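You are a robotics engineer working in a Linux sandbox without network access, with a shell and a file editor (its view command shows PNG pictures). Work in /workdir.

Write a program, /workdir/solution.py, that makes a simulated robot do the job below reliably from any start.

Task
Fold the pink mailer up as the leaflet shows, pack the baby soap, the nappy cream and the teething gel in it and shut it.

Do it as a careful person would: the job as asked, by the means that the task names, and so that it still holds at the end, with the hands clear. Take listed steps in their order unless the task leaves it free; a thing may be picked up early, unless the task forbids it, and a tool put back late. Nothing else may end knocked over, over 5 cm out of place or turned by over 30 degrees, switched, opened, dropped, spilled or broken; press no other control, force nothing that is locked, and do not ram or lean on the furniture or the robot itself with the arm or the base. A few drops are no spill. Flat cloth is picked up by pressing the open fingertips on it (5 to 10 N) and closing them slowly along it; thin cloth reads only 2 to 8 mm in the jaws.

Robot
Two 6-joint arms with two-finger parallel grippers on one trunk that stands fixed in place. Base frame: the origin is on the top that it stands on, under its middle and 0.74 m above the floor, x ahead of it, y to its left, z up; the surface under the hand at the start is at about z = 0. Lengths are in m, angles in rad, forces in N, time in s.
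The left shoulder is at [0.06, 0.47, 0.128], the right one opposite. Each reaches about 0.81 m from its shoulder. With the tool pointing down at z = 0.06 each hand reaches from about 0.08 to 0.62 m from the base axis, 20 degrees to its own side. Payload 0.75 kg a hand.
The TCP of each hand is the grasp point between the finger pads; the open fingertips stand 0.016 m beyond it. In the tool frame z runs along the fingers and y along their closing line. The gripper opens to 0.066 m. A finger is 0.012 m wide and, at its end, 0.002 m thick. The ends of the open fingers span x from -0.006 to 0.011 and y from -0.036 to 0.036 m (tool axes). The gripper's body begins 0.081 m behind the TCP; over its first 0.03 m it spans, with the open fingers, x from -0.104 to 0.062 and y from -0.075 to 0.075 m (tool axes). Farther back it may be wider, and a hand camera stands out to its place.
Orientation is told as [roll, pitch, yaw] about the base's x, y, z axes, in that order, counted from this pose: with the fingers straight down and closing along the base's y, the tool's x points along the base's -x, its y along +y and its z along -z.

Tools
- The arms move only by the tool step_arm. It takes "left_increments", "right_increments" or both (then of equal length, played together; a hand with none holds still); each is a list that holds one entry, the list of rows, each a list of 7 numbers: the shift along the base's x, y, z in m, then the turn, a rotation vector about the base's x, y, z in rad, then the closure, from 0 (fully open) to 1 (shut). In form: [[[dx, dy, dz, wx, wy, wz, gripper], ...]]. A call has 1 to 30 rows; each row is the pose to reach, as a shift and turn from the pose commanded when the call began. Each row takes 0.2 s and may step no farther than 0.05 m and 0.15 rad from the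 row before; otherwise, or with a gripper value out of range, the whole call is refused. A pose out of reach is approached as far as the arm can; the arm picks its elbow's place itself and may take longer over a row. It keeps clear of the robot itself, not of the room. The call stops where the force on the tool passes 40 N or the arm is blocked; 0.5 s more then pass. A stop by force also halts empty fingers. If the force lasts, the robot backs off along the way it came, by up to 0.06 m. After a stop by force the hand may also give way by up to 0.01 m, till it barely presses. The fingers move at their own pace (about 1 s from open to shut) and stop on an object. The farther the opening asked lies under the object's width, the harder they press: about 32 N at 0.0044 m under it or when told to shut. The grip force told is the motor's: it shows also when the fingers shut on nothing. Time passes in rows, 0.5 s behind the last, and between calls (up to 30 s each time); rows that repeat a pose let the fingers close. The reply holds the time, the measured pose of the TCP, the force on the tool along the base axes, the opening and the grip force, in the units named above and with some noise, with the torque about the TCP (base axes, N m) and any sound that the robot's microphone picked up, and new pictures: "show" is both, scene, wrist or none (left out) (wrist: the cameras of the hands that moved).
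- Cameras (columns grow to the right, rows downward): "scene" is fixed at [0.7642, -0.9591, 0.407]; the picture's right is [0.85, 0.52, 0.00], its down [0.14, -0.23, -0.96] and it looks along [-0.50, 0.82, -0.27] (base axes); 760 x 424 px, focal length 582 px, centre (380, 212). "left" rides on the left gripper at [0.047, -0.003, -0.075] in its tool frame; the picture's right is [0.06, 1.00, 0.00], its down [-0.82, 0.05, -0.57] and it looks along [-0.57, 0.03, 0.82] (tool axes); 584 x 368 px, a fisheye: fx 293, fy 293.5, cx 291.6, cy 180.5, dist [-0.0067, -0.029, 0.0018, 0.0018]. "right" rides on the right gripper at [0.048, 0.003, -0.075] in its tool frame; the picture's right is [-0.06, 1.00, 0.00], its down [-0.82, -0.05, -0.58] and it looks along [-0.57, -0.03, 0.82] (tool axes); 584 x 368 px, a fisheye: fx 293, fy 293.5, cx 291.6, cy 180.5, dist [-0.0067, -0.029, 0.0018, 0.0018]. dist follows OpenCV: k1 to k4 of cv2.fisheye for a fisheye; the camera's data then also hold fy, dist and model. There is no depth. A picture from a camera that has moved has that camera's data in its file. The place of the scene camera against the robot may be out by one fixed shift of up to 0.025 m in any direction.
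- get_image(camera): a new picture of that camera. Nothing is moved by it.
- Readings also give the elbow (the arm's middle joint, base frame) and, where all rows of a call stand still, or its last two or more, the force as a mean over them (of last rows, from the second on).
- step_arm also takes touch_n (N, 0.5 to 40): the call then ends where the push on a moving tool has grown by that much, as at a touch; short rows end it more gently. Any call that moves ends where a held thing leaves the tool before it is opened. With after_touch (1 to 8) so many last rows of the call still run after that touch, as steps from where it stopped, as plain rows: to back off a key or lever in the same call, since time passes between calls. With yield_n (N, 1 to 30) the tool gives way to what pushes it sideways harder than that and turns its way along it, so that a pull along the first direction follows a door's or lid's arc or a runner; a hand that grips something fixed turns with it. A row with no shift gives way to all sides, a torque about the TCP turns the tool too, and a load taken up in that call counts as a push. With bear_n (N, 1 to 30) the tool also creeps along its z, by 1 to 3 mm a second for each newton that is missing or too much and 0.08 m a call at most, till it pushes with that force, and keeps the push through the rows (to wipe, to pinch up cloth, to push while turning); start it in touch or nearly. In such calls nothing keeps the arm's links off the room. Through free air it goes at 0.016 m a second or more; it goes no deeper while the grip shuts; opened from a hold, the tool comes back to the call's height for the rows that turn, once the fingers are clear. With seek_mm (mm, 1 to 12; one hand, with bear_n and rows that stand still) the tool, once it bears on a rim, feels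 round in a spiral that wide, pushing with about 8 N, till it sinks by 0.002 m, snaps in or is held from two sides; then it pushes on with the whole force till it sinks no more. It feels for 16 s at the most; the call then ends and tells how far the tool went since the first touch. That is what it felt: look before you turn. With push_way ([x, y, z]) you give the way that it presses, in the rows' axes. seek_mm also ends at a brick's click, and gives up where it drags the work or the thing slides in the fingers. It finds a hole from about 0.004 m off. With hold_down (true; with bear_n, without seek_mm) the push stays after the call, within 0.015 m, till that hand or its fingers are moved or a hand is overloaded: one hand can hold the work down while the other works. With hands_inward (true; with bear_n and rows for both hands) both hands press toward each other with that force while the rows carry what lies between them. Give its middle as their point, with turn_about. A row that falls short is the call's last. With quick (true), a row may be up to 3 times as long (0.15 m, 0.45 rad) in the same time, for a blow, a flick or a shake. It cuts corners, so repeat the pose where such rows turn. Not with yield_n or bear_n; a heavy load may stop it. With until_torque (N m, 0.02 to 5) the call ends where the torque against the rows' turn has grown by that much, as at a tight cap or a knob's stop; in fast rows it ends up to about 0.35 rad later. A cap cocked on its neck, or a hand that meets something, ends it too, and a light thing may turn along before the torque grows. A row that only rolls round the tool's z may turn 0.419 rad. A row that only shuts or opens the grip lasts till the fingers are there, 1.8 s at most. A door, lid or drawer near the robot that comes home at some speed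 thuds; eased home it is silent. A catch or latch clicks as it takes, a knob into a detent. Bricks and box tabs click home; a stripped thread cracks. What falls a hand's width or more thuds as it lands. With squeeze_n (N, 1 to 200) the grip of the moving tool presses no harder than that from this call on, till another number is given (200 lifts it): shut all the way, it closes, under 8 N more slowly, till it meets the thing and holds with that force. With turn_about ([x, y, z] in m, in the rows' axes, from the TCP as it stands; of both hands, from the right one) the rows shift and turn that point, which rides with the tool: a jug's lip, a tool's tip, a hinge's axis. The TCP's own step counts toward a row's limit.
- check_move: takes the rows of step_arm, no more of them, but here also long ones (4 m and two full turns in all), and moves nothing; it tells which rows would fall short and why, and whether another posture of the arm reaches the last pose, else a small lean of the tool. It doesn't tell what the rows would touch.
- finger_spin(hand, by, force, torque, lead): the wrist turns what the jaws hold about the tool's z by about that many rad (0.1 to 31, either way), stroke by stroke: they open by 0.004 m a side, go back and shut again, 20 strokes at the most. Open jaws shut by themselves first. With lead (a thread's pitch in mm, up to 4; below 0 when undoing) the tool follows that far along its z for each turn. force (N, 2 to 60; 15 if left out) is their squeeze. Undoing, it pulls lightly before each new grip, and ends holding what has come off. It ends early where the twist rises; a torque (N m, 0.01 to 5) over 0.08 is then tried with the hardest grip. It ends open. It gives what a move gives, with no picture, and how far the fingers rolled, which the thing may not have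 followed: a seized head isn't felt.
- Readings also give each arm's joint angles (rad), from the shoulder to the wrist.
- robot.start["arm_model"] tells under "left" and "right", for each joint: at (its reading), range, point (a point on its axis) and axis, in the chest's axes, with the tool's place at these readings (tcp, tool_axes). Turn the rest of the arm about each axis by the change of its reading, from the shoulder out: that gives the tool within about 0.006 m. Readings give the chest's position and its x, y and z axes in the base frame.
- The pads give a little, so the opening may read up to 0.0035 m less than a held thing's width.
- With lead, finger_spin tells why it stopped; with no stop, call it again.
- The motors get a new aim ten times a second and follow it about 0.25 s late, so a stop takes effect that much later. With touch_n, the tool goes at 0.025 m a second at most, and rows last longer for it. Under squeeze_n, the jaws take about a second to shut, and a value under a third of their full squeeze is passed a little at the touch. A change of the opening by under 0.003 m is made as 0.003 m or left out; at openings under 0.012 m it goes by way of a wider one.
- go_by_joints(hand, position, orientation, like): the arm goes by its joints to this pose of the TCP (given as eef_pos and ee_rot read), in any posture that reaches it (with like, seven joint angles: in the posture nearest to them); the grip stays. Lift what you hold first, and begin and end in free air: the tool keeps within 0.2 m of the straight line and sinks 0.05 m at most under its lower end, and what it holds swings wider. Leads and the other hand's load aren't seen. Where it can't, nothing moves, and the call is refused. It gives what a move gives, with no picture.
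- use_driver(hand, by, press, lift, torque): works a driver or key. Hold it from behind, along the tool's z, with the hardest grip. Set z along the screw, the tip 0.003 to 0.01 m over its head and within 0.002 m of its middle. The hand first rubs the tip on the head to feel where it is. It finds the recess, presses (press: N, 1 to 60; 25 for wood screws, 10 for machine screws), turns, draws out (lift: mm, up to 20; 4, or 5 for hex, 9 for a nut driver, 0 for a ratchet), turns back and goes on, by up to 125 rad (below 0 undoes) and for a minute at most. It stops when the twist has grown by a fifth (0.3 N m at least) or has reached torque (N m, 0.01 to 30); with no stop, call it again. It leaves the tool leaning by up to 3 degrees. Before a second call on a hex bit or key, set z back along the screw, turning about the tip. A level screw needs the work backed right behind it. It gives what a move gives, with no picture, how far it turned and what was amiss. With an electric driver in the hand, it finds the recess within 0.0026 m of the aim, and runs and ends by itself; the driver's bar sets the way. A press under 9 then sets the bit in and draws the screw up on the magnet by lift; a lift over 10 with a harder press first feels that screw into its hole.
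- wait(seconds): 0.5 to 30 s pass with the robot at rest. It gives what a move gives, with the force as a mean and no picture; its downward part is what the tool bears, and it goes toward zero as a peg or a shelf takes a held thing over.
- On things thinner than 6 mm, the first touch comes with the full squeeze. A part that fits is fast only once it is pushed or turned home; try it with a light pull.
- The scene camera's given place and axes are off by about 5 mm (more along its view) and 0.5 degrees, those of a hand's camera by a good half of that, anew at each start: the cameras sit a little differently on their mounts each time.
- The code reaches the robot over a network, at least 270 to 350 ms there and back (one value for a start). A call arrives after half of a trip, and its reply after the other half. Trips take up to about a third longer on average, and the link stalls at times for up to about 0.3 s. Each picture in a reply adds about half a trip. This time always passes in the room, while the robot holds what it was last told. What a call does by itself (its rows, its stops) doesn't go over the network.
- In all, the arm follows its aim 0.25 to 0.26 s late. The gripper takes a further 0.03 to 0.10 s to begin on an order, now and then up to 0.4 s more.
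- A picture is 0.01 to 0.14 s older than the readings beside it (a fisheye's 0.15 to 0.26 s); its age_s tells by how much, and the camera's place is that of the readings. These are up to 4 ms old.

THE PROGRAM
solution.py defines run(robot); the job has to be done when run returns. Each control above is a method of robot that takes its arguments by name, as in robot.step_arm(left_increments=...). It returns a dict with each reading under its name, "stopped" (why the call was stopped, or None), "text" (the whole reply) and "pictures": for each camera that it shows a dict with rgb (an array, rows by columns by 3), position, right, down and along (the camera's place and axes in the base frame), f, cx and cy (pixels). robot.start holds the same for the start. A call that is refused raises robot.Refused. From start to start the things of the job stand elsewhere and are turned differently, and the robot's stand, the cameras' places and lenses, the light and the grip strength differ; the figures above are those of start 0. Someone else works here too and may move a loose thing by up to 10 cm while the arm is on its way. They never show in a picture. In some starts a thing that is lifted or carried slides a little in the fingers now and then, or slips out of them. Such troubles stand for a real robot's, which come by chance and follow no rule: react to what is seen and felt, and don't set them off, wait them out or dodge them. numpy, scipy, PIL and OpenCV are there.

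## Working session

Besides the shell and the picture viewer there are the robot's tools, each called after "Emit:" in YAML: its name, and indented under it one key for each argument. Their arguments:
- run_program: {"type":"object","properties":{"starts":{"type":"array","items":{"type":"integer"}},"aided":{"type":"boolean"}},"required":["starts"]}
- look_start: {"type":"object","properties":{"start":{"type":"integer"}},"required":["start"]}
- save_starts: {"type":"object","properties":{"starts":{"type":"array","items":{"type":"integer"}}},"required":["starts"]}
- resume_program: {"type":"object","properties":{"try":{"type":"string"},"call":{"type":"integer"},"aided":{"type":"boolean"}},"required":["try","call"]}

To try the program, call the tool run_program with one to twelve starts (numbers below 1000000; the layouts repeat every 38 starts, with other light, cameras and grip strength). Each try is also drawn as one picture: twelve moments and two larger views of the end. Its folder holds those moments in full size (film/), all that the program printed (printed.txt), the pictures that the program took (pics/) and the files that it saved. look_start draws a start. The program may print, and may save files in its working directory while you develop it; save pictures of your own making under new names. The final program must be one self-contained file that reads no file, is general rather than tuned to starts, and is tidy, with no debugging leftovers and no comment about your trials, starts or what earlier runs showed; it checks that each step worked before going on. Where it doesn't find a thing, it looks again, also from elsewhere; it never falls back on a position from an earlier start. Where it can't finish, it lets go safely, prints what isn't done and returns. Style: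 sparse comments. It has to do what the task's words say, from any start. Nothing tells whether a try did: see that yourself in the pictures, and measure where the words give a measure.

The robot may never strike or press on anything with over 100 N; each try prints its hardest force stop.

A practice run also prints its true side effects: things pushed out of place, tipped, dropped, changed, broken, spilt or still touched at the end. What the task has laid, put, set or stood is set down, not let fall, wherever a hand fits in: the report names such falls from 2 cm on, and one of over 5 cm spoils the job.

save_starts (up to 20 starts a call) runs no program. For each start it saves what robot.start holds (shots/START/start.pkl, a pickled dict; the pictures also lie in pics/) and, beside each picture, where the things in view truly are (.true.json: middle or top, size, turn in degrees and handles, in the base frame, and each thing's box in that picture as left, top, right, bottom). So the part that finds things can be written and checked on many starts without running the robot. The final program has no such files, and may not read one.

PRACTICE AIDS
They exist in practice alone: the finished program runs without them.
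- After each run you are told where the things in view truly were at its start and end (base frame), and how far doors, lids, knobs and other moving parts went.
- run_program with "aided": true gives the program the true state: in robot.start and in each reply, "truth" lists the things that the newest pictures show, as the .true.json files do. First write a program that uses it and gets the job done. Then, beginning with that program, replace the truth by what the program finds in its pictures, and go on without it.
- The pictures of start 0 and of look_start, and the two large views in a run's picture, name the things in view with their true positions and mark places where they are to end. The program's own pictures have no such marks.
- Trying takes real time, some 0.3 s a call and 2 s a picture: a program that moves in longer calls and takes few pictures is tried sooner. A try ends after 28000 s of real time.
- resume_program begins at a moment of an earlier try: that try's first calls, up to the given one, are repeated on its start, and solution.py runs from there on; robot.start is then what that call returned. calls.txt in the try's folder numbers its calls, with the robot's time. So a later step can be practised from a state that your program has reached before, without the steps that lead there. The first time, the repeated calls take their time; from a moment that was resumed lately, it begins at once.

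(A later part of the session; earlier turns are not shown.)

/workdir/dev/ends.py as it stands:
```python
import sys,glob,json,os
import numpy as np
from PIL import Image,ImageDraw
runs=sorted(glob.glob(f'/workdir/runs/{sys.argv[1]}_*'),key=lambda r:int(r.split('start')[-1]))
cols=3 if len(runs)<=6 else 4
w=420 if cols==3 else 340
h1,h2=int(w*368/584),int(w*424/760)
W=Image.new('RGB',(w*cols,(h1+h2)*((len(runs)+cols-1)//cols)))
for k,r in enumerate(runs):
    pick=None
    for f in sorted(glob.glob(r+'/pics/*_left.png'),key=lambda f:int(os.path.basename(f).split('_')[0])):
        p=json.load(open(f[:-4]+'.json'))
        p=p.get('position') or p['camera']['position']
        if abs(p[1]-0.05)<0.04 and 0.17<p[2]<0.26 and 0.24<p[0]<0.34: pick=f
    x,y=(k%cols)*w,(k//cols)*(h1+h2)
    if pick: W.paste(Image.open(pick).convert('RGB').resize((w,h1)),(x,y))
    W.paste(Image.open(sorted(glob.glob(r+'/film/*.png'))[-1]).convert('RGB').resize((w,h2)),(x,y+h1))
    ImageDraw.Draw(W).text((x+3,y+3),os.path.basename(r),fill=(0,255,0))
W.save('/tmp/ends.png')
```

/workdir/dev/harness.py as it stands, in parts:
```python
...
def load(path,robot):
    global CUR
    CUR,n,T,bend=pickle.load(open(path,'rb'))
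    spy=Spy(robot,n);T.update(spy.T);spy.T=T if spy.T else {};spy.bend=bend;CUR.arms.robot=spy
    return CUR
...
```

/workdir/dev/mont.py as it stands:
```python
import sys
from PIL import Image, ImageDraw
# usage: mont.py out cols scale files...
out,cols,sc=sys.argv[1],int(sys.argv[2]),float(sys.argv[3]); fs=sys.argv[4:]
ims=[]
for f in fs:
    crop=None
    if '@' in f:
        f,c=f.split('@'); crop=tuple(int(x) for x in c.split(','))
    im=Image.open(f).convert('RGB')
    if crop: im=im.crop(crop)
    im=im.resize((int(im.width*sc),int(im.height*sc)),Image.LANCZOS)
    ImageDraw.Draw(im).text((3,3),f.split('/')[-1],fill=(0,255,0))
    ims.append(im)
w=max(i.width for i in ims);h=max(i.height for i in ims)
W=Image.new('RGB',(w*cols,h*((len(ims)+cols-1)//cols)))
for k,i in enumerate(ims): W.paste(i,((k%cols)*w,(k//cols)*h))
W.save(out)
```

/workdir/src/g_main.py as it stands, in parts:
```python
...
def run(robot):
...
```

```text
truly, at the start (base frame, m): pink mailer middle [0.186, -0.054, 0.002], turned 102.0 degrees; baby soap middle [0.166, 0.283, 0.014], turned 95.0 degrees; pink mailer inside top [0.182, -0.055, 0.003], turned 102.0 degrees; nappy cream middle [0.084, 0.276, 0.014], turned 95.0 degrees; teething gel middle [0.004, 0.27, 0.013], turned 95.0 degrees; pink mailer front wall middle [0.27, -0.035, 0.002], turned to 0.0 degrees (shut 90.0, open 0.0); pink mailer right front ear middle [0.243, 0.082, 0.002], turned to -0.0 degrees (shut 90.0, open 0.0); pink mailer right outer wall middle [0.158, 0.072, 0.002], turned to -0.0 degrees (shut 90.0, open 0.0); pink mailer right wall top middle [0.15, 0.105, 0.002], turned to 0.0 degrees (shut 90.0, open 0.0); pink mailer left front ear middle [0.295, -0.152, 0.002], turned to -0.0 degrees (shut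 90.0, open 0.0); pink mailer right inner wall middle [0.143, 0.138, 0.002], turned to 0.0 degrees (shut 90.0, open 0.0); pink mailer back wall middle [0.101, -0.073, 0.002], turned to -0.0 degrees (shut 90.0, open 0.0); pink mailer left outer wall middle [0.214, -0.18, 0.002], turned to -0.0 degrees (shut 90.0, open 0.0); pink mailer right back ear middle [0.076, 0.045, 0.002], turned to 0.0 degrees (shut 90.0, open 0.0); pink mailer left wall top middle [0.221, -0.213, 0.002], turned to 0.0 degrees (shut 90.0, open 0.0); pink mailer left back ear middle [0.128, -0.189, 0.002], turned to 0.0 degrees (shut 90.0, open 0.0)
truly, at the end (base frame, m): pink mailer middle [0.244, 0.021, 0.002], turned 89.0 degrees; pink mailer inside top [0.24, 0.021, 0.003], turned 89.0 degrees; pink mailer right wall top middle [0.246, 0.116, 0.063], turned to 80.6 degrees (shut 90.0, open 0.0); pink mailer right outer wall middle [0.246, 0.119, 0.032], turned to 89.6 degrees (shut 90.0, open 0.0); pink mailer right inner wall middle [0.246, 0.112, 0.034], turned to 98.6 degrees (shut 90.0, open 0.0); pink mailer right lid wing middle [0.245, 0.107, 0.038], turned to 91.5 degrees (shut 90.0, open 0.0); pink mailer left wall top middle [0.242, -0.075, 0.063], turned to 79.1 degrees (shut 90.0, open 0.0); pink mailer left outer wall middle [0.242, -0.078, 0.032], turned to 89.6 degrees (shut 90.0, open 0.0); pink mailer left inner wall middle [0.242, -0.071, 0.034], turned to 100.1 degrees (shut 90.0, open 0.0); pink mailer left lid wing middle [0.241, -0.065, 0.038], turned to 93.4 degrees (shut 90.0, open 0.0); gift tray middle [0.084, 0.276, 0.006], turned 95.0 degrees; pink mailer lid middle [0.244, 0.021, 0.06], turned to 91.2 degrees (shut 90.0, open 0.0); pink mailer front wall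 middle [0.301, 0.019, 0.032], turned to 89.2 degrees (shut 90.0, open 0.0); pink mailer tuck flap middle [0.298, 0.019, 0.031], turned to 88.3 degrees (shut 90.0, open 0.0); pink mailer back wall middle [0.188, 0.022, 0.032], turned to 91.2 degrees (shut 90.0, open 0.0)
truly, parts that move: pink mailer front wall turns from 90 (shut) to 0 (open) degrees: 0 at the start, 0 to 147.6 on the way, 89.2 at the end; pink mailer right front ear turns from 90 (shut) to 0 (open) degrees: -0 at the start, -30.3 to 172 on the way, 89.5 at the end; pink mailer right outer wall turns from 90 (shut) to 0 (open) degrees: -0 at the start, -2.2 to 90.4 on the way, 89.6 at the end; pink mailer right wall top turns from 90 (shut) to 0 (open) degrees: 0 at the start, -0.7 to 91.1 on the way, 80.6 at the end; pink mailer left front ear turns from 90 (shut) to 0 (open) degrees: -0 at the start, -30.3 to 172 on the way, 89.5 at the end; pink mailer right inner wall turns from 90 (shut) to 0 (open) degrees: 0 at the start, 0 to 102.3 on the way, 98.6 at the end; pink mailer back wall turns from 90 (shut) to 0 (open) degrees: -0 at the start, -0.1 to 150.3 on the way, 91.2 at the end; pink mailer left outer wall turns from 90 (shut) to 0 (open) degrees: -0 at the start, -0.3 to 90.4 on the way, 89.6 at the end
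The mailer is folded, packed and shut.

start 36: the program ran to its end; ended at 1228 s after 712 calls; force stops 0; side effects: none; picture: runs/062_start36/film.png
truly, at the start (base frame, m): pink mailer middle [0.185, -0.046, 0.002], turned 117.0 degrees; baby soap middle [0.21, 0.263, 0.014], turned 86.0 degrees; pink mailer inside top [0.182, -0.048, 0.003], turned 117.0 degrees; nappy cream middle [0.128, 0.268, 0.014], turned 86.0 degrees; teething gel middle [0.049, 0.273, 0.013], turned 86.0 degrees; pink mailer left inner wall middle [0.276, -0.22, 0.002], turned to 0.0 degrees (shut 90.0, open 0.0); pink mailer left wall top middle [0.26, -0.191, 0.002], turned to 0.0 degrees (shut 90.0, open 0.0); pink mailer left outer wall middle [0.245, -0.161, 0.002], turned to -0.0 degrees (shut 90.0, open 0.0); pink mailer left back ear middle [0.165, -0.192, 0.002], turned to 0.0 degrees (shut 90.0, open 0.0); pink mailer left front ear middle [0.317, -0.113, 0.002], turned to -0.0 degrees (shut 90.0, open 0.0); gift tray middle [0.128, 0.268, 0.006], turned 86.0 degrees; pink mailer left lid wing middle [0.082, -0.223, 0.002], turned to 0.0 degrees (shut 90.0, open 0.0)
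truly, at the end (base frame, m): pink mailer middle [0.256, 0.024, 0.002], turned 87.0 degrees; pink mailer inside top [0.252, 0.024, 0.003], turned 87.0 degrees; pink mailer right wall top middle [0.261, 0.119, 0.063], turned to 89.3 degrees (shut 90.0, open 0.0); pink mailer right outer wall middle [0.261, 0.122, 0.032], turned to 89.5 degrees (shut 90.0, open 0.0); pink mailer right lid wing middle [0.26, 0.11, 0.038], turned to 92.3 degrees (shut 90.0, open 0.0); pink mailer right inner wall middle [0.261, 0.115, 0.033], turned to 90.1 degrees (shut 90.0, open 0.0); pink mailer left wall top middle [0.251, -0.071, 0.062], turned to 93.7 degrees (shut 90.0, open 0.0); gift tray middle [0.128, 0.268, 0.006], turned 86.0 degrees; pink mailer left outer wall middle [0.251, -0.075, 0.032], turned to 89.6 degrees (shut 90.0, open 0.0); pink mailer left inner wall middle [0.251, -0.067, 0.032], turned to 85.6 degrees (shut 90.0, open 0.0); pink mailer left lid wing middle [0.251, -0.062, 0.038], turned to 93.0 degrees (shut 90.0, open 0.0); pink mailer lid middle [0.256, 0.024, 0.06], turned to 91.2 degrees (shut 90.0, open 0.0); pink mailer front wall middle [0.313, 0.021, 0.032], turned to 89.2 degrees (shut 90.0, open 0.0); pink mailer tuck flap middle [0.31, 0.021, 0.031], turned to 88.4 degrees (shut 90.0, open 0.0); pink mailer back wall middle [0.2, 0.027, 0.032], turned to 91.2 degrees (shut 90.0, open 0.0)
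truly, parts that move: pink mailer left inner wall turns from 90 (shut) to 0 (open) degrees: 0 at the start, 0 to 101.4 on the way, 85.6 at the end; pink mailer left wall top turns from 90 (shut) to 0 (open) degrees: 0 at the start, -0.7 to 98 on the way, 93.7 at the end; pink mailer left outer wall turns from 90 (shut) to 0 (open) degrees: -0 at the start, -0.4 to 90.4 on the way, 89.6 at the end; pink mailer left back ear turns from 90 (shut) to 0 (open) degrees: 0 at the start, -46 to 172 on the way, 89.5 at the end; pink mailer left front ear turns from 90 (shut) to 0 (open) degrees: -0 at the start, -39.1 to 172 on the way, 89.5 at the end; pink mailer left lid wing turns from 90 (shut) to 0 (open) degrees: 0 at the start, -29.1 to 172 on the way, 93 at the end; pink mailer right front ear turns from 90 (shut) to 0 (open) degrees: -0 at the start, -39.1 to 172 on the way, 89.5 at the end; pink mailer right inner wall turns from 90 (shut) to 0 (open) degrees: 0 at the start, 0 to 101 on the way, 90.1 at the end
The mailer is folded, packed and shut.

start 37: the program ran to its end; ended at 1177 s after 674 calls; force stops 0; side effects: none; picture: runs/062_start37/film.png
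truly, at the start (base frame, m): pink mailer middle [0.217, -0.076, 0.002], turned 87.0 degrees; baby soap middle [0.166, 0.29, 0.014], turned 93.0 degrees; pink mailer inside top [0.213, -0.075, 0.003], turned 87.0 degrees; nappy cream middle [0.084, 0.285, 0.014], turned 93.0 degrees; teething gel middle [0.004, 0.28, 0.013], turned 93.0 degrees; pink mailer left inner wall middle [0.209, -0.271, 0.002], turned to 0.0 degrees (shut 90.0, open 0.0); pink mailer left front ear middle [0.298, -0.199, 0.002], turned to -0.0 degrees (shut 90.0, open 0.0); pink mailer left wall top middle [0.21, -0.238, 0.002], turned to 0.0 degrees (shut 90.0, open 0.0); pink mailer left outer wall middle [0.212, -0.204, 0.002], turned to -0.0 degrees (shut 90.0, open 0.0); pink mailer left back ear middle [0.126, -0.191, 0.002], turned to 0.0 degrees (shut 90.0, open 0.0); gift tray middle [0.084, 0.285, 0.006], turned 93.0 degrees; pink mailer front wall middle [0.304, -0.079, 0.002], turned to 0.0 degrees (shut 90.0, open 0.0)
truly, at the end (base frame, m): pink mailer middle [0.253, 0.02, 0.002], turned 88.0 degrees; pink mailer inside top [0.249, 0.02, 0.003], turned 88.0 degrees; pink mailer right wall top middle [0.255, 0.115, 0.063], turned to 83.2 degrees (shut 90.0, open 0.0); pink mailer right outer wall middle [0.256, 0.119, 0.032], turned to 89.6 degrees (shut 90.0, open 0.0); pink mailer right inner wall middle [0.255, 0.112, 0.033], turned to 96.1 degrees (shut 90.0, open 0.0); pink mailer left wall top middle [0.25, -0.075, 0.063], turned to 80.9 degrees (shut 90.0, open 0.0); pink mailer left outer wall middle [0.25, -0.078, 0.032], turned to 89.6 degrees (shut 90.0, open 0.0); pink mailer left inner wall middle [0.25, -0.071, 0.034], turned to 98.4 degrees (shut 90.0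, open 0.0); pink mailer left lid wing middle [0.249, -0.066, 0.038], turned to 90.7 degrees (shut 90.0, open 0.0); gift tray middle [0.084, 0.285, 0.006], turned 93.0 degrees; pink mailer lid middle [0.252, 0.02, 0.06], turned to 91.2 degrees (shut 90.0, open 0.0); pink mailer front wall middle [0.31, 0.019, 0.032], turned to 89.2 degrees (shut 90.0, open 0.0); pink mailer tuck flap middle [0.306, 0.019, 0.031], turned to 88.4 degrees (shut 90.0, open 0.0); pink mailer back wall middle [0.197, 0.022, 0.032], turned to 91.2 degrees (shut 90.0, open 0.0)
truly, parts that move: pink mailer left inner wall turns from 90 (shut) to 0 (open) degrees: 0 at the start, 0 to 102.1 on the way, 98.4 at the end; pink mailer left front ear turns from 90 (shut) to 0 (open) degrees: -0 at the start, -27 to 172 on the way, 89.5 at the end; pink mailer left wall top turns from 90 (shut) to 0 (open) degrees: 0 at the start, -0.7 to 89.2 on the way, 80.9 at the end; pink mailer left outer wall turns from 90 (shut) to 0 (open) degrees: -0 at the start, -1.3 to 90.4 on the way, 89.6 at the end; pink mailer left back ear turns from 90 (shut) to 0 (open) degrees: 0 at the start, -53 to 172 on the way, 89.5 at the end; pink mailer front wall turns from 90 (shut) to 0 (open) degrees: 0 at the start, 0 to 146.2 on the way, 89.2 at the end; pink mailer right inner wall turns from 90 (shut) to 0 (open) degrees: 0 at the start, 0 to 100.8 on the way, 96.1 at the end; pink mailer right wall top turns from 90 (shut) to 0 (open) degrees: 0 at the start, -0.6 to 98.4 on the way, 83.2 at the end
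The mailer is folded, packed and shut.

start 102: the program ran to its end; ended at 1190 s after 672 calls; force stops 0; side effects: none; picture: runs/062_start102/film.png
truly, at the start (base frame, m): pink mailer middle [0.214, -0.111, 0.002], turned 87.0 degrees; baby soap middle [0.204, 0.285, 0.014], turned 103.0 degrees; pink mailer inside top [0.21, -0.11, 0.003], turned 87.0 degrees; nappy cream middle [0.124, 0.267, 0.014], turned 103.0 degrees; teething gel middle [0.046, 0.249, 0.013], turned 103.0 degrees; pink mailer left inner wall middle [0.203, -0.307, 0.002], turned to 0.0 degrees (shut 90.0, open 0.0); pink mailer left front ear middle [0.293, -0.235, 0.002], turned to -0.0 degrees (shut 90.0, open 0.0); pink mailer left wall top middle [0.205, -0.273, 0.002], turned to 0.0 degrees (shut 90.0, open 0.0); pink mailer left outer wall middle [0.206, -0.24, 0.002], turned to -0.0 degrees (shut 90.0, open 0.0); gift tray middle [0.124, 0.267, 0.006], turned 103.0 degrees; pink mailer front wall middle [0.3, -0.116, 0.002], turned to 0.0 degrees (shut 90.0, open 0.0); pink mailer left back ear middle [0.121, -0.225, 0.002], turned to 0.0 degrees (shut 90.0, open 0.0); pink mailer right inner wall middle [0.225, 0.085, 0.002], turned to 0.0 degrees (shut 90.0, open 0.0)
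truly, at the end (base frame, m): pink mailer middle [0.245, 0.025, 0.002], turned 89.0 degrees; pink mailer inside top [0.241, 0.025, 0.003], turned 89.0 degrees; pink mailer right wall top middle [0.247, 0.12, 0.063], turned to 83.7 degrees (shut 90.0, open 0.0); pink mailer right outer wall middle [0.247, 0.123, 0.032], turned to 89.6 degrees (shut 90.0, open 0.0); pink mailer right inner wall middle [0.247, 0.116, 0.033], turned to 95.5 degrees (shut 90.0, open 0.0); pink mailer right lid wing middle [0.246, 0.107, 0.038], turned to 101.7 degrees (shut 90.0, open 0.0); pink mailer left wall top middle [0.244, -0.07, 0.063], turned to 79.5 degrees (shut 90.0, open 0.0); gift tray middle [0.124, 0.267, 0.006], turned 103.0 degrees; pink mailer left outer wall middle [0.244, -0.074, 0.032], turned to 89.6 degrees (shut 90.0, open 0.0); pink mailer left inner wall middle [0.244, -0.067, 0.034], turned to 99.7 degrees (shut 90.0, open 0.0); pink mailer left lid wing middle [0.243, -0.062, 0.038], turned to 91.3 degrees (shut 90.0, open 0.0); pink mailer lid middle [0.245, 0.025, 0.06], turned to 91.2 degrees (shut 90.0, open 0.0); pink mailer front wall middle [0.302, 0.024, 0.032], turned to 89.2 degrees (shut 90.0, open 0.0); pink mailer tuck flap middle [0.299, 0.024, 0.031], turned to 88.4 degrees (shut 90.0, open 0.0); pink mailer back wall middle [0.189, 0.026, 0.032], turned to 91.2 degrees (shut 90.0, open 0.0)
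truly, parts that move: pink mailer left inner wall turns from 90 (shut) to 0 (open) degrees: 0 at the start, 0 to 104.9 on the way, 99.7 at the end; pink mailer left front ear turns from 90 (shut) to 0 (open) degrees: -0 at the start, -28.1 to 172 on the way, 89.5 at the end; pink mailer left wall top turns from 90 (shut) to 0 (open) degrees: 0 at the start, -0.7 to 83.8 on the way, 79.5 at the end; pink mailer left outer wall turns from 90 (shut) to 0 (open) degrees: -0 at the start, -0.7 to 90.3 on the way, 89.6 at the end; pink mailer front wall turns from 90 (shut) to 0 (open) degrees: 0 at the start, 0 to 146.6 on the way, 89.2 at the end; pink mailer left back ear turns from 90 (shut) to 0 (open) degrees: 0 at the start, -43.8 to 172 on the way, 89.5 at the end; pink mailer right inner wall turns from 90 (shut) to 0 (open) degrees: 0 at the start, 0 to 102.2 on the way, 95.5 at the end; pink mailer right wall top turns from 90 (shut) to 0 (open) degrees: 0 at the start, -0.6 to 89.9 on the way, 83.7 at the end
The mailer is folded, packed and shut.

start 117: the program ran to its end; ended at 1168 s after 697 calls; force stops 0; side effects: none; picture: runs/062_start117/film.png
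truly, at the start (base frame, m): pink mailer middle [0.205, -0.008, 0.002], turned 81.0 degrees; baby soap middle [0.161, 0.293, 0.014], turned 104.0 degrees; pink mailer inside top [0.201, -0.007, 0.003], turned 81.0 degrees; nappy cream middle [0.081, 0.273, 0.014], turned 104.0 degrees; teething gel middle [0.004, 0.253, 0.013], turned 104.0 degrees; pink mailer right inner wall middle [0.238, 0.186, 0.002], turned to 0.0 degrees (shut 90.0, open 0.0); pink mailer right wall top middle [0.232, 0.153, 0.002], turned to 0.0 degrees (shut 90.0, open 0.0); gift tray middle [0.081, 0.273, 0.006], turned 104.0 degrees; pink mailer right outer wall middle [0.227, 0.12, 0.002], turned to -0.0 degrees (shut 90.0, open 0.0); pink mailer left inner wall middle [0.173, -0.201, 0.002], turned to 0.0 degrees (shut 90.0, open 0.0); pink mailer left front ear middle [0.27, -0.14, 0.002], turned to -0.0 degrees (shut 90.0, open 0.0); pink mailer right front ear middle [0.31, 0.097, 0.002], turned to -0.0 degrees (shut 90.0, open 0.0); pink mailer right back ear middle [0.141, 0.125, 0.002], turned to 0.0 degrees (shut 90.0, open 0.0); pink mailer left wall top middle [0.179, -0.168, 0.002], turned to 0.0 degrees (shut 90.0, open 0.0); pink mailer left outer wall middle [0.184, -0.135, 0.002], turned to -0.0 degrees (shut 90.0, open 0.0)
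truly, at the end (base frame, m): pink mailer middle [0.251, 0.028, 0.002], turned 89.0 degrees; pink mailer inside top [0.247, 0.028, 0.003], turned 89.0 degrees; pink mailer right wall top middle [0.252, 0.124, 0.063], turned to 79.2 degrees (shut 90.0, open 0.0); pink mailer right outer wall middle [0.252, 0.127, 0.032], turned to 89.6 degrees (shut 90.0, open 0.0); pink mailer right inner wall middle [0.252, 0.12, 0.034], turned to 100.0 degrees (shut 90.0, open 0.0); pink mailer left wall top middle [0.249, -0.067, 0.063], turned to 79.3 degrees (shut 90.0, open 0.0); pink mailer left outer wall middle [0.249, -0.07, 0.032], turned to 89.6 degrees (shut 90.0, open 0.0); pink mailer left inner wall middle [0.249, -0.063, 0.034], turned to 99.9 degrees (shut 90.0, open 0.0); pink mailer left lid wing middle [0.248, -0.058, 0.038], turned to 92.5 degrees (shut 90.0, open 0.0); gift tray middle [0.081, 0.273, 0.006], turned 104.0 degrees; pink mailer lid middle [0.25, 0.028, 0.06], turned to 91.0 degrees (shut 90.0, open 0.0); pink mailer front wall middle [0.308, 0.027, 0.032], turned to 89.1 degrees (shut 90.0, open 0.0); pink mailer tuck flap middle [0.305, 0.027, 0.031], turned to 88.6 degrees (shut 90.0, open 0.0); pink mailer back wall middle [0.195, 0.029, 0.032], turned to 91.2 degrees (shut 90.0, open 0.0)
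truly, parts that move: pink mailer right inner wall turns from 90 (shut) to 0 (open) degrees: 0 at the start, 0 to 104.7 on the way, 100 at the end; pink mailer right wall top turns from 90 (shut) to 0 (open) degrees: 0 at the start, -0.6 to 85 on the way, 79.2 at the end; pink mailer right outer wall turns from 90 (shut) to 0 (open) degrees: -0 at the start, -0.6 to 90.7 on the way, 89.6 at the end; pink mailer left inner wall turns from 90 (shut) to 0 (open) degrees: 0 at the start, 0 to 108.5 on the way, 99.9 at the end; pink mailer left front ear turns from 90 (shut) to 0 (open) degrees: -0 at the start, -27.9 to 172 on the way, 89.5 at the end; pink mailer right front ear turns from 90 (shut) to 0 (open) degrees: -0 at the start, -27.9 to 172 on the way, 89.5 at the end; pink mailer right back ear turns from 90 (shut) to 0 (open) degrees: 0 at the start, -33 to 172 on the way, 89.5 at the end; pink mailer left wall top turns from 90 (shut) to 0 (open) degrees: 0 at the start, -0.7 to 81.9 on the way, 79.3 at the end
The mailer is folded, packed and shut.

start 164: the program ran to its end; ended at 1261 s after 727 calls; force stops 1, the hardest at 40 N; side effects: none; picture: runs/062_start164/film.png
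truly, at the start (base frame, m): pink mailer middle [0.201, -0.068, 0.002], turned 88.0 degrees; baby soap middle [0.226, 0.323, 0.014], turned 109.0 degrees; pink mailer inside top [0.197, -0.068, 0.003], turned 88.0 degrees; nappy cream middle [0.148, 0.297, 0.014], turned 109.0 degrees; teething gel middle [0.072, 0.271, 0.013], turned 109.0 degrees; pink mailer right front ear middle [0.29, 0.05, 0.002], turned to -0.0 degrees (shut 90.0, open 0.0); pink mailer front wall middle [0.287, -0.07, 0.002], turned to 0.0 degrees (shut 90.0, open 0.0); pink mailer right outer wall middle [0.205, 0.061, 0.002], turned to -0.0 degrees (shut 90.0, open 0.0); pink mailer right wall top middle [0.206, 0.095, 0.002], turned to 0.0 degrees (shut 90.0, open 0.0); pink mailer right inner wall middle [0.207, 0.128, 0.002], turned to 0.0 degrees (shut 90.0, open 0.0); pink mailer right back ear middle [0.119, 0.055, 0.002], turned to 0.0 degrees (shut 90.0, open 0.0); pink mailer back wall middle [0.114, -0.065, 0.002], turned to -0.0 degrees (shut 90.0, open 0.0); pink mailer left front ear middle [0.283, -0.19, 0.002], turned to -0.0 degrees (shut 90.0, open 0.0); gift tray middle [0.148, 0.297, 0.006], turned 109.0 degrees; pink mailer left outer wall middle [0.197, -0.197, 0.002], turned to -0.0 degrees (shut 90.0, open 0.0); pink mailer right lid wing middle [0.031, 0.047, 0.002], turned to 0.0 degrees (shut 90.0, open 0.0)
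truly, at the end (base frame, m): pink mailer middle [0.248, 0.031, 0.002], turned 91.0 degrees; pink mailer inside top [0.244, 0.031, 0.003], turned 91.0 degrees; pink mailer right wall top middle [0.247, 0.126, 0.063], turned to 88.0 degrees (shut 90.0, open 0.0); pink mailer right outer wall middle [0.246, 0.129, 0.032], turned to 89.5 degrees (shut 90.0, open 0.0); gift tray middle [0.148, 0.297, 0.006], turned 109.0 degrees; pink mailer right inner wall middle [0.247, 0.122, 0.033], turned to 91.3 degrees (shut 90.0, open 0.0); pink mailer right lid wing middle [0.246, 0.113, 0.038], turned to 101.4 degrees (shut 90.0, open 0.0); pink mailer left wall top middle [0.249, -0.065, 0.063], turned to 84.8 degrees (shut 90.0, open 0.0); pink mailer left outer wall middle [0.249, -0.068, 0.032], turned to 89.6 degrees (shut 90.0, open 0.0); pink mailer left inner wall middle [0.249, -0.061, 0.033], turned to 94.5 degrees (shut 90.0, open 0.0); pink mailer left lid wing middle [0.249, -0.056, 0.038], turned to 91.9 degrees (shut 90.0, open 0.0); pink mailer lid middle [0.248, 0.031, 0.06], turned to 91.2 degrees (shut 90.0, open 0.0); pink mailer front wall middle [0.305, 0.031, 0.032], turned to 89.2 degrees (shut 90.0, open 0.0); pink mailer tuck flap middle [0.302, 0.031, 0.031], turned to 88.4 degrees (shut 90.0, open 0.0); pink mailer back wall middle [0.192, 0.03, 0.032], turned to 91.2 degrees (shut 90.0, open 0.0)
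truly, parts that move: pink mailer right front ear turns from 90 (shut) to 0 (open) degrees: -0 at the start, -17.5 to 172 on the way, 89.5 at the end; pink mailer front wall turns from 90 (shut) to 0 (open) degrees: 0 at the start, 0 to 142.9 on the way, 89.2 at the end; pink mailer right outer wall turns from 90 (shut) to 0 (open) degrees: -0 at the start, -1.4 to 90.5 on the way, 89.5 at the end; pink mailer right wall top turns from 90 (shut) to 0 (open) degrees: 0 at the start, -0.6 to 98.3 on the way, 88 at the end; pink mailer right inner wall turns from 90 (shut) to 0 (open) degrees: 0 at the start, -0.1 to 100.8 on the way, 91.3 at the end; pink mailer right back ear turns from 90 (shut) to 0 (open) degrees: 0 at the start, -46.5 to 172 on the way, 89.5 at the end; pink mailer back wall turns from 90 (shut) to 0 (open) degrees: -0 at the start, -0.1 to 153.1 on the way, 91.2 at the end; pink mailer left front ear turns from 90 (shut) to 0 (open) degrees: -0 at the start, -17.5 to 172 on the way, 89.5 at the end
The mailer is folded, packed and shut.
```

```bash
cd /workdir; python3 dev/ends.py 062; for r in runs/062_*; do echo "$r: $(grep -v 'step_arm$\|get_image$' $r/calls.txt | cut -c1-150 | tr '\n' ';')"; done
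```

```text
runs/062_start102: 1 0.9 s go_by_joints;3 3.8 s go_by_joints;437 778.0 s go_by_joints;446 802.1 s go_by_joints;
runs/062_start117: 1 0.9 s go_by_joints;3 3.5 s go_by_joints;
runs/062_start164: 1 0.9 s go_by_joints;3 3.5 s go_by_joints;147 231.2 s go_by_joints;152 239.4 s go_by_joints;499 856.5 s go_by_joints;508 881.0 s go_by_joints;
runs/062_start28: 1 1.0 s go_by_joints;3 4.1 s go_by_joints;137 222.8 s go_by_joints;142 231.1 s go_by_joints;
runs/062_start29: 1 0.9 s go_by_joints;3 3.8 s go_by_joints;
runs/062_start30: 1 0.9 s go_by_joints;3 4.0 s go_by_joints;
runs/062_start32: 1 0.9 s go_by_joints;3 3.9 s go_by_joints;
runs/062_start33: 1 0.9 s go_by_joints;3 4.1 s go_by_joints;239 323.1 s go_by_joints;244 331.3 s go_by_joints;
runs/062_start34: 1 0.9 s go_by_joints;3 3.6 s go_by_joints;
runs/062_start35: 1 0.9 s go_by_joints;3 3.8 s go_by_joints;
runs/062_start36: 1 0.9 s go_by_joints;3 4.1 s go_by_joints;
runs/062_start37: 1 0.9 s go_by_joints;3 4.2 s go_by_joints;423 753.0 s go_by_joints;432 772.8 s go_by_joints;
```

View /tmp/ends.png

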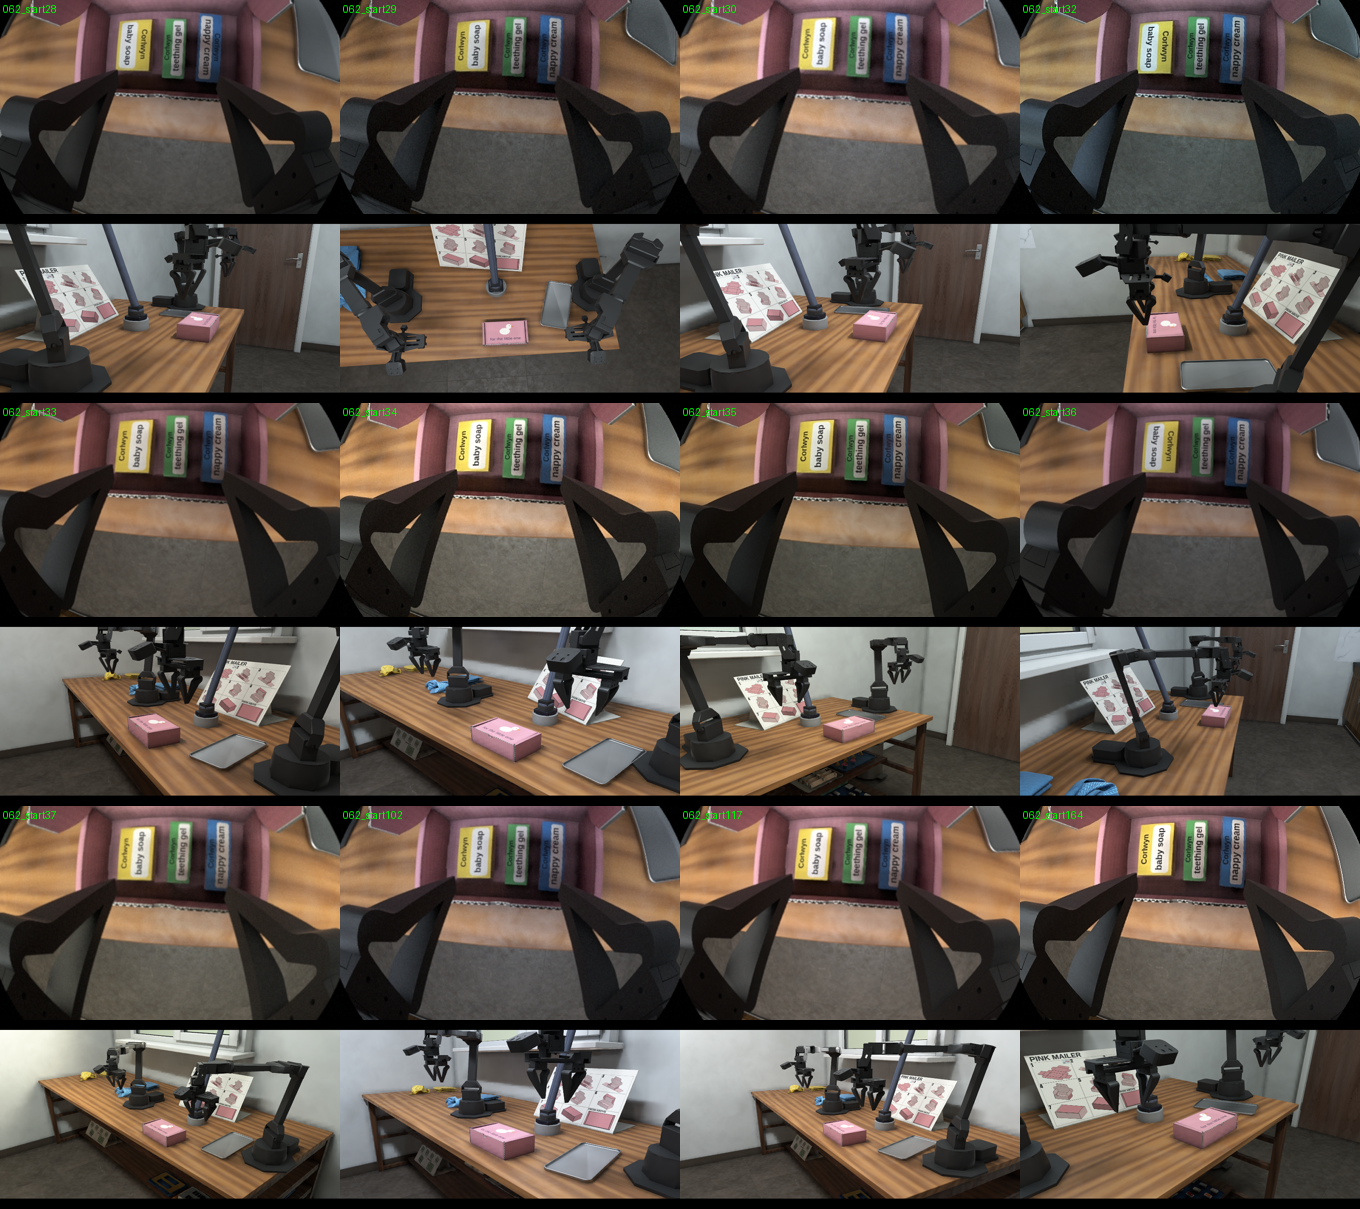

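```bash
cd /workdir && python3 - <<'E'
import glob,json,os
for r in sorted(glob.glob('runs/06[12]_*')):
    seq=''
    for f in sorted(glob.glob(r+'/pics/*_left.png'),key=lambda f:int(os.path.basename(f).split('_')[0])):
        p=json.load(open(f[:-4]+'.json'));p=p.get('position') or p['camera']['position']
        c=abs(p[1]-0.05)<0.04 and 0.17<p[2]<0.26 and 0.24<p[0]<0.34
        seq+=' C' if c else ('S' if p[2]>0.22 else 'h' if p[2]>0.13 else 'g')
    print(r[5:],[s for s in seq.split() if len(s)<25][-7:])
E
python3 dev/mont.py /tmp/m.png 2 3 "$(ls runs/062_start37/film/11_*)@270,170,480,330" "$(ls runs/062_start117/film/11_*)@260,170,470,330"; cmp solution.py runs/062_start28/solution.py && echo same; grep -n "open(\|import \|print(\|#" solution.py
```

```text
061_start21 ['SShhhh', 'CSShgh', 'CShgh', 'CShgh', 'Chgh']
061_start22 ['SShhhh', 'CSShgh', 'CShgh', 'CShgh', 'Chgh']
061_start23 ['SShhhh', 'CSShgh', 'CShgh', 'CShgh', 'Chgh']
061_start24 ['SShhhh', 'CSShgh', 'CShgh', 'CShgh', 'Chgh']
061_start25 ['SShhhh', 'CSShgh', 'CShgh', 'CShShgh', 'Chgh']
061_start27 ['SShhhh', 'CSShhgh', 'CShgh', 'CShgh', 'Chgh']
062_start102 ['SShhhh', 'CShgh', 'CShgh', 'CSShgh', 'Chgh']
062_start117 ['SShhhh', 'CShgh', 'CShgh', 'CSShgh', 'Chgh']
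062_start164 ['SShhhh', 'CShgh', 'CShgh', 'CShgh', 'Chgh']
062_start28 ['SShhhh', 'CShgh', 'CShgShgh', 'CSShgh', 'Chgh']
062_start29 ['SShhhh', 'CShgh', 'CShgh', 'CSShgh', 'Chgh']
062_start30 ['SShhhh', 'CShgh', 'CShgh', 'CSShgh', 'Chgh']
062_start32 ['SShhhh', 'CShgh', 'CShgh', 'CSShgh', 'Chgh']
062_start33 ['SShhhh', 'CShgh', 'CShgh', 'CSShgh', 'Chgh']
062_start34 ['SShhhh', 'CShShgh', 'CShgh', 'CSShgh', 'Chgh']
062_start35 ['SShhhh', 'CShgh', 'CShgh', 'CSShgh', 'Chgh']
062_start36 ['SShhhh', 'CShgh', 'CShgh', 'CSShgh', 'Chgh']
062_start37 ['SShhhh', 'CShgh', 'CShgh', 'CSShgh', 'Chgh']
same
2:import re
3:from contextlib import suppress
5:import cv2
6:import numpy as np
7:from scipy.ndimage import map_coordinates
8:from scipy.spatial.transform import Rotation
407:# The die line in mm. x runs from the lid to the front wall; "+" and "-" tell the sign of y.
990:# Where the mailer is put for the stages of the work, so that the wrists reach.
995:# fingertips, fingers' way, camera's side; mirrored for the right hand
1003:# Ways to hold the mailer down: the spot, the fingers' way, the camera's side, the closure, the force.
1450:        print("The mailer is folded, packed and shut.")
1452:        print(f"Stopped because {trouble}. Not done:", ", ".join(name for name, _ in stages))
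```

View /tmp/m.png

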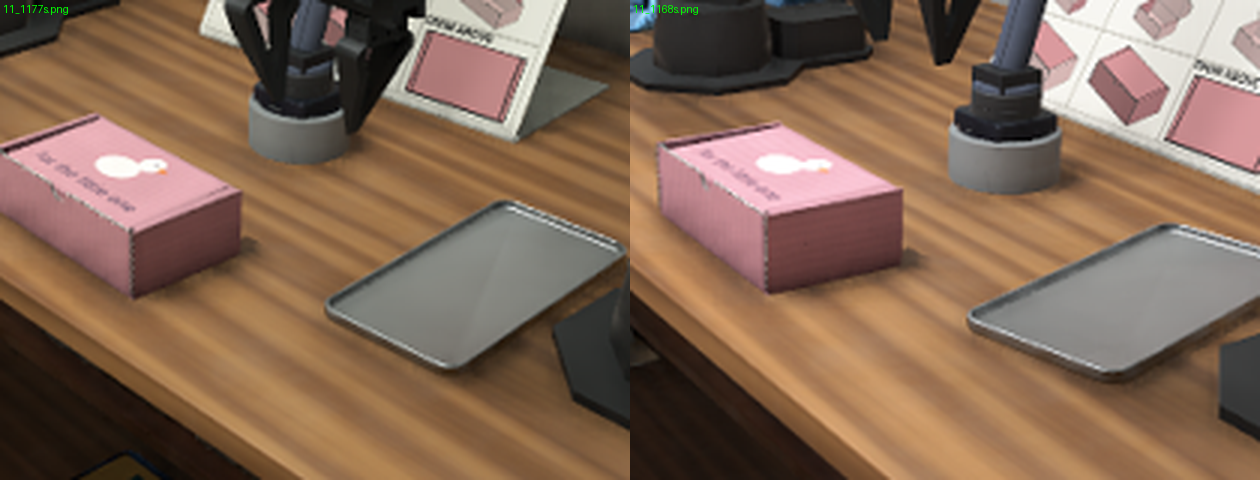

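```bash
cd /workdir && python3 - <<'E'
import glob,json,os,subprocess
out=[]
for r,k in (('runs/062_start28',-3),('runs/062_start34',-4)):
    groups=[[]]
    for f in sorted(glob.glob(r+'/pics/*_left.png'),key=lambda f:int(os.path.basename(f).split('_')[0])):
        p=json.load(open(f[:-4]+'.json'));p=p.get('position') or p['camera']['position']
        if abs(p[1]-0.05)<0.04 and 0.17<p[2]<0.26 and 0.24<p[0]<0.34: groups.append([])
        groups[-1].append(f)
    out+=groups[k][1:7]
subprocess.run(['python3','dev/mont.py','/tmp/m.png','3','0.7',*out])
E
for r in 28:137 164:147 33:239 37:423 102:437 164:499; do s=${r%:*}; c=${r#*:}; echo $s; sed -n "$((c-4)),$((c+1))p" runs/062_start$s/calls.txt | tr '\n' ';'; echo; done
```

```text
28
133 216.7 s step_arm;134 217.7 s step_arm;135 219.3 s step_arm;136 221.6 s step_arm;137 222.8 s go_by_joints;138 225.0 s step_arm;
164
143 225.4 s step_arm;144 226.4 s step_arm;145 227.9 s step_arm;146 230.1 s step_arm;147 231.2 s go_by_joints;148 233.3 s step_arm;
33
235 317.8 s step_arm;236 318.8 s step_arm;237 319.9 s step_arm;238 322.1 s step_arm;239 323.1 s go_by_joints;240 325.1 s step_arm;
37
419 739.5 s get_image;420 747.5 s step_arm;421 748.8 s step_arm;422 751.4 s step_arm;423 753.0 s go_by_joints;424 754.8 s step_arm;
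102
433 764.5 s get_image;434 772.5 s step_arm;435 773.7 s step_arm;436 776.5 s step_arm;437 778.0 s go_by_joints;438 784.5 s step_arm;
164
495 843.1 s get_image;496 850.5 s step_arm;497 851.8 s step_arm;498 854.9 s step_arm;499 856.5 s go_by_joints;500 863.0 s step_arm;
```

View /tmp/m.png

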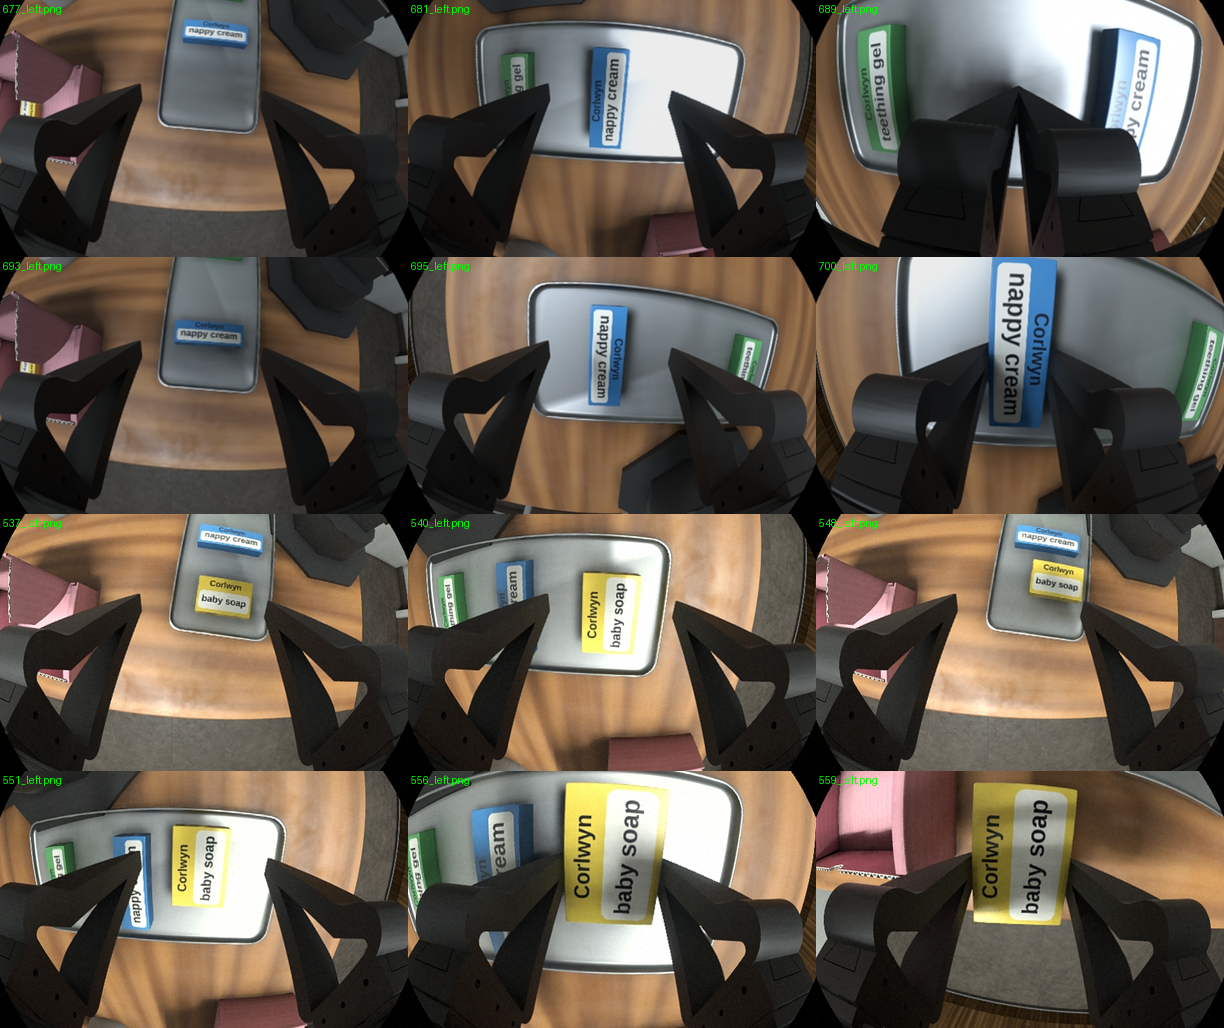

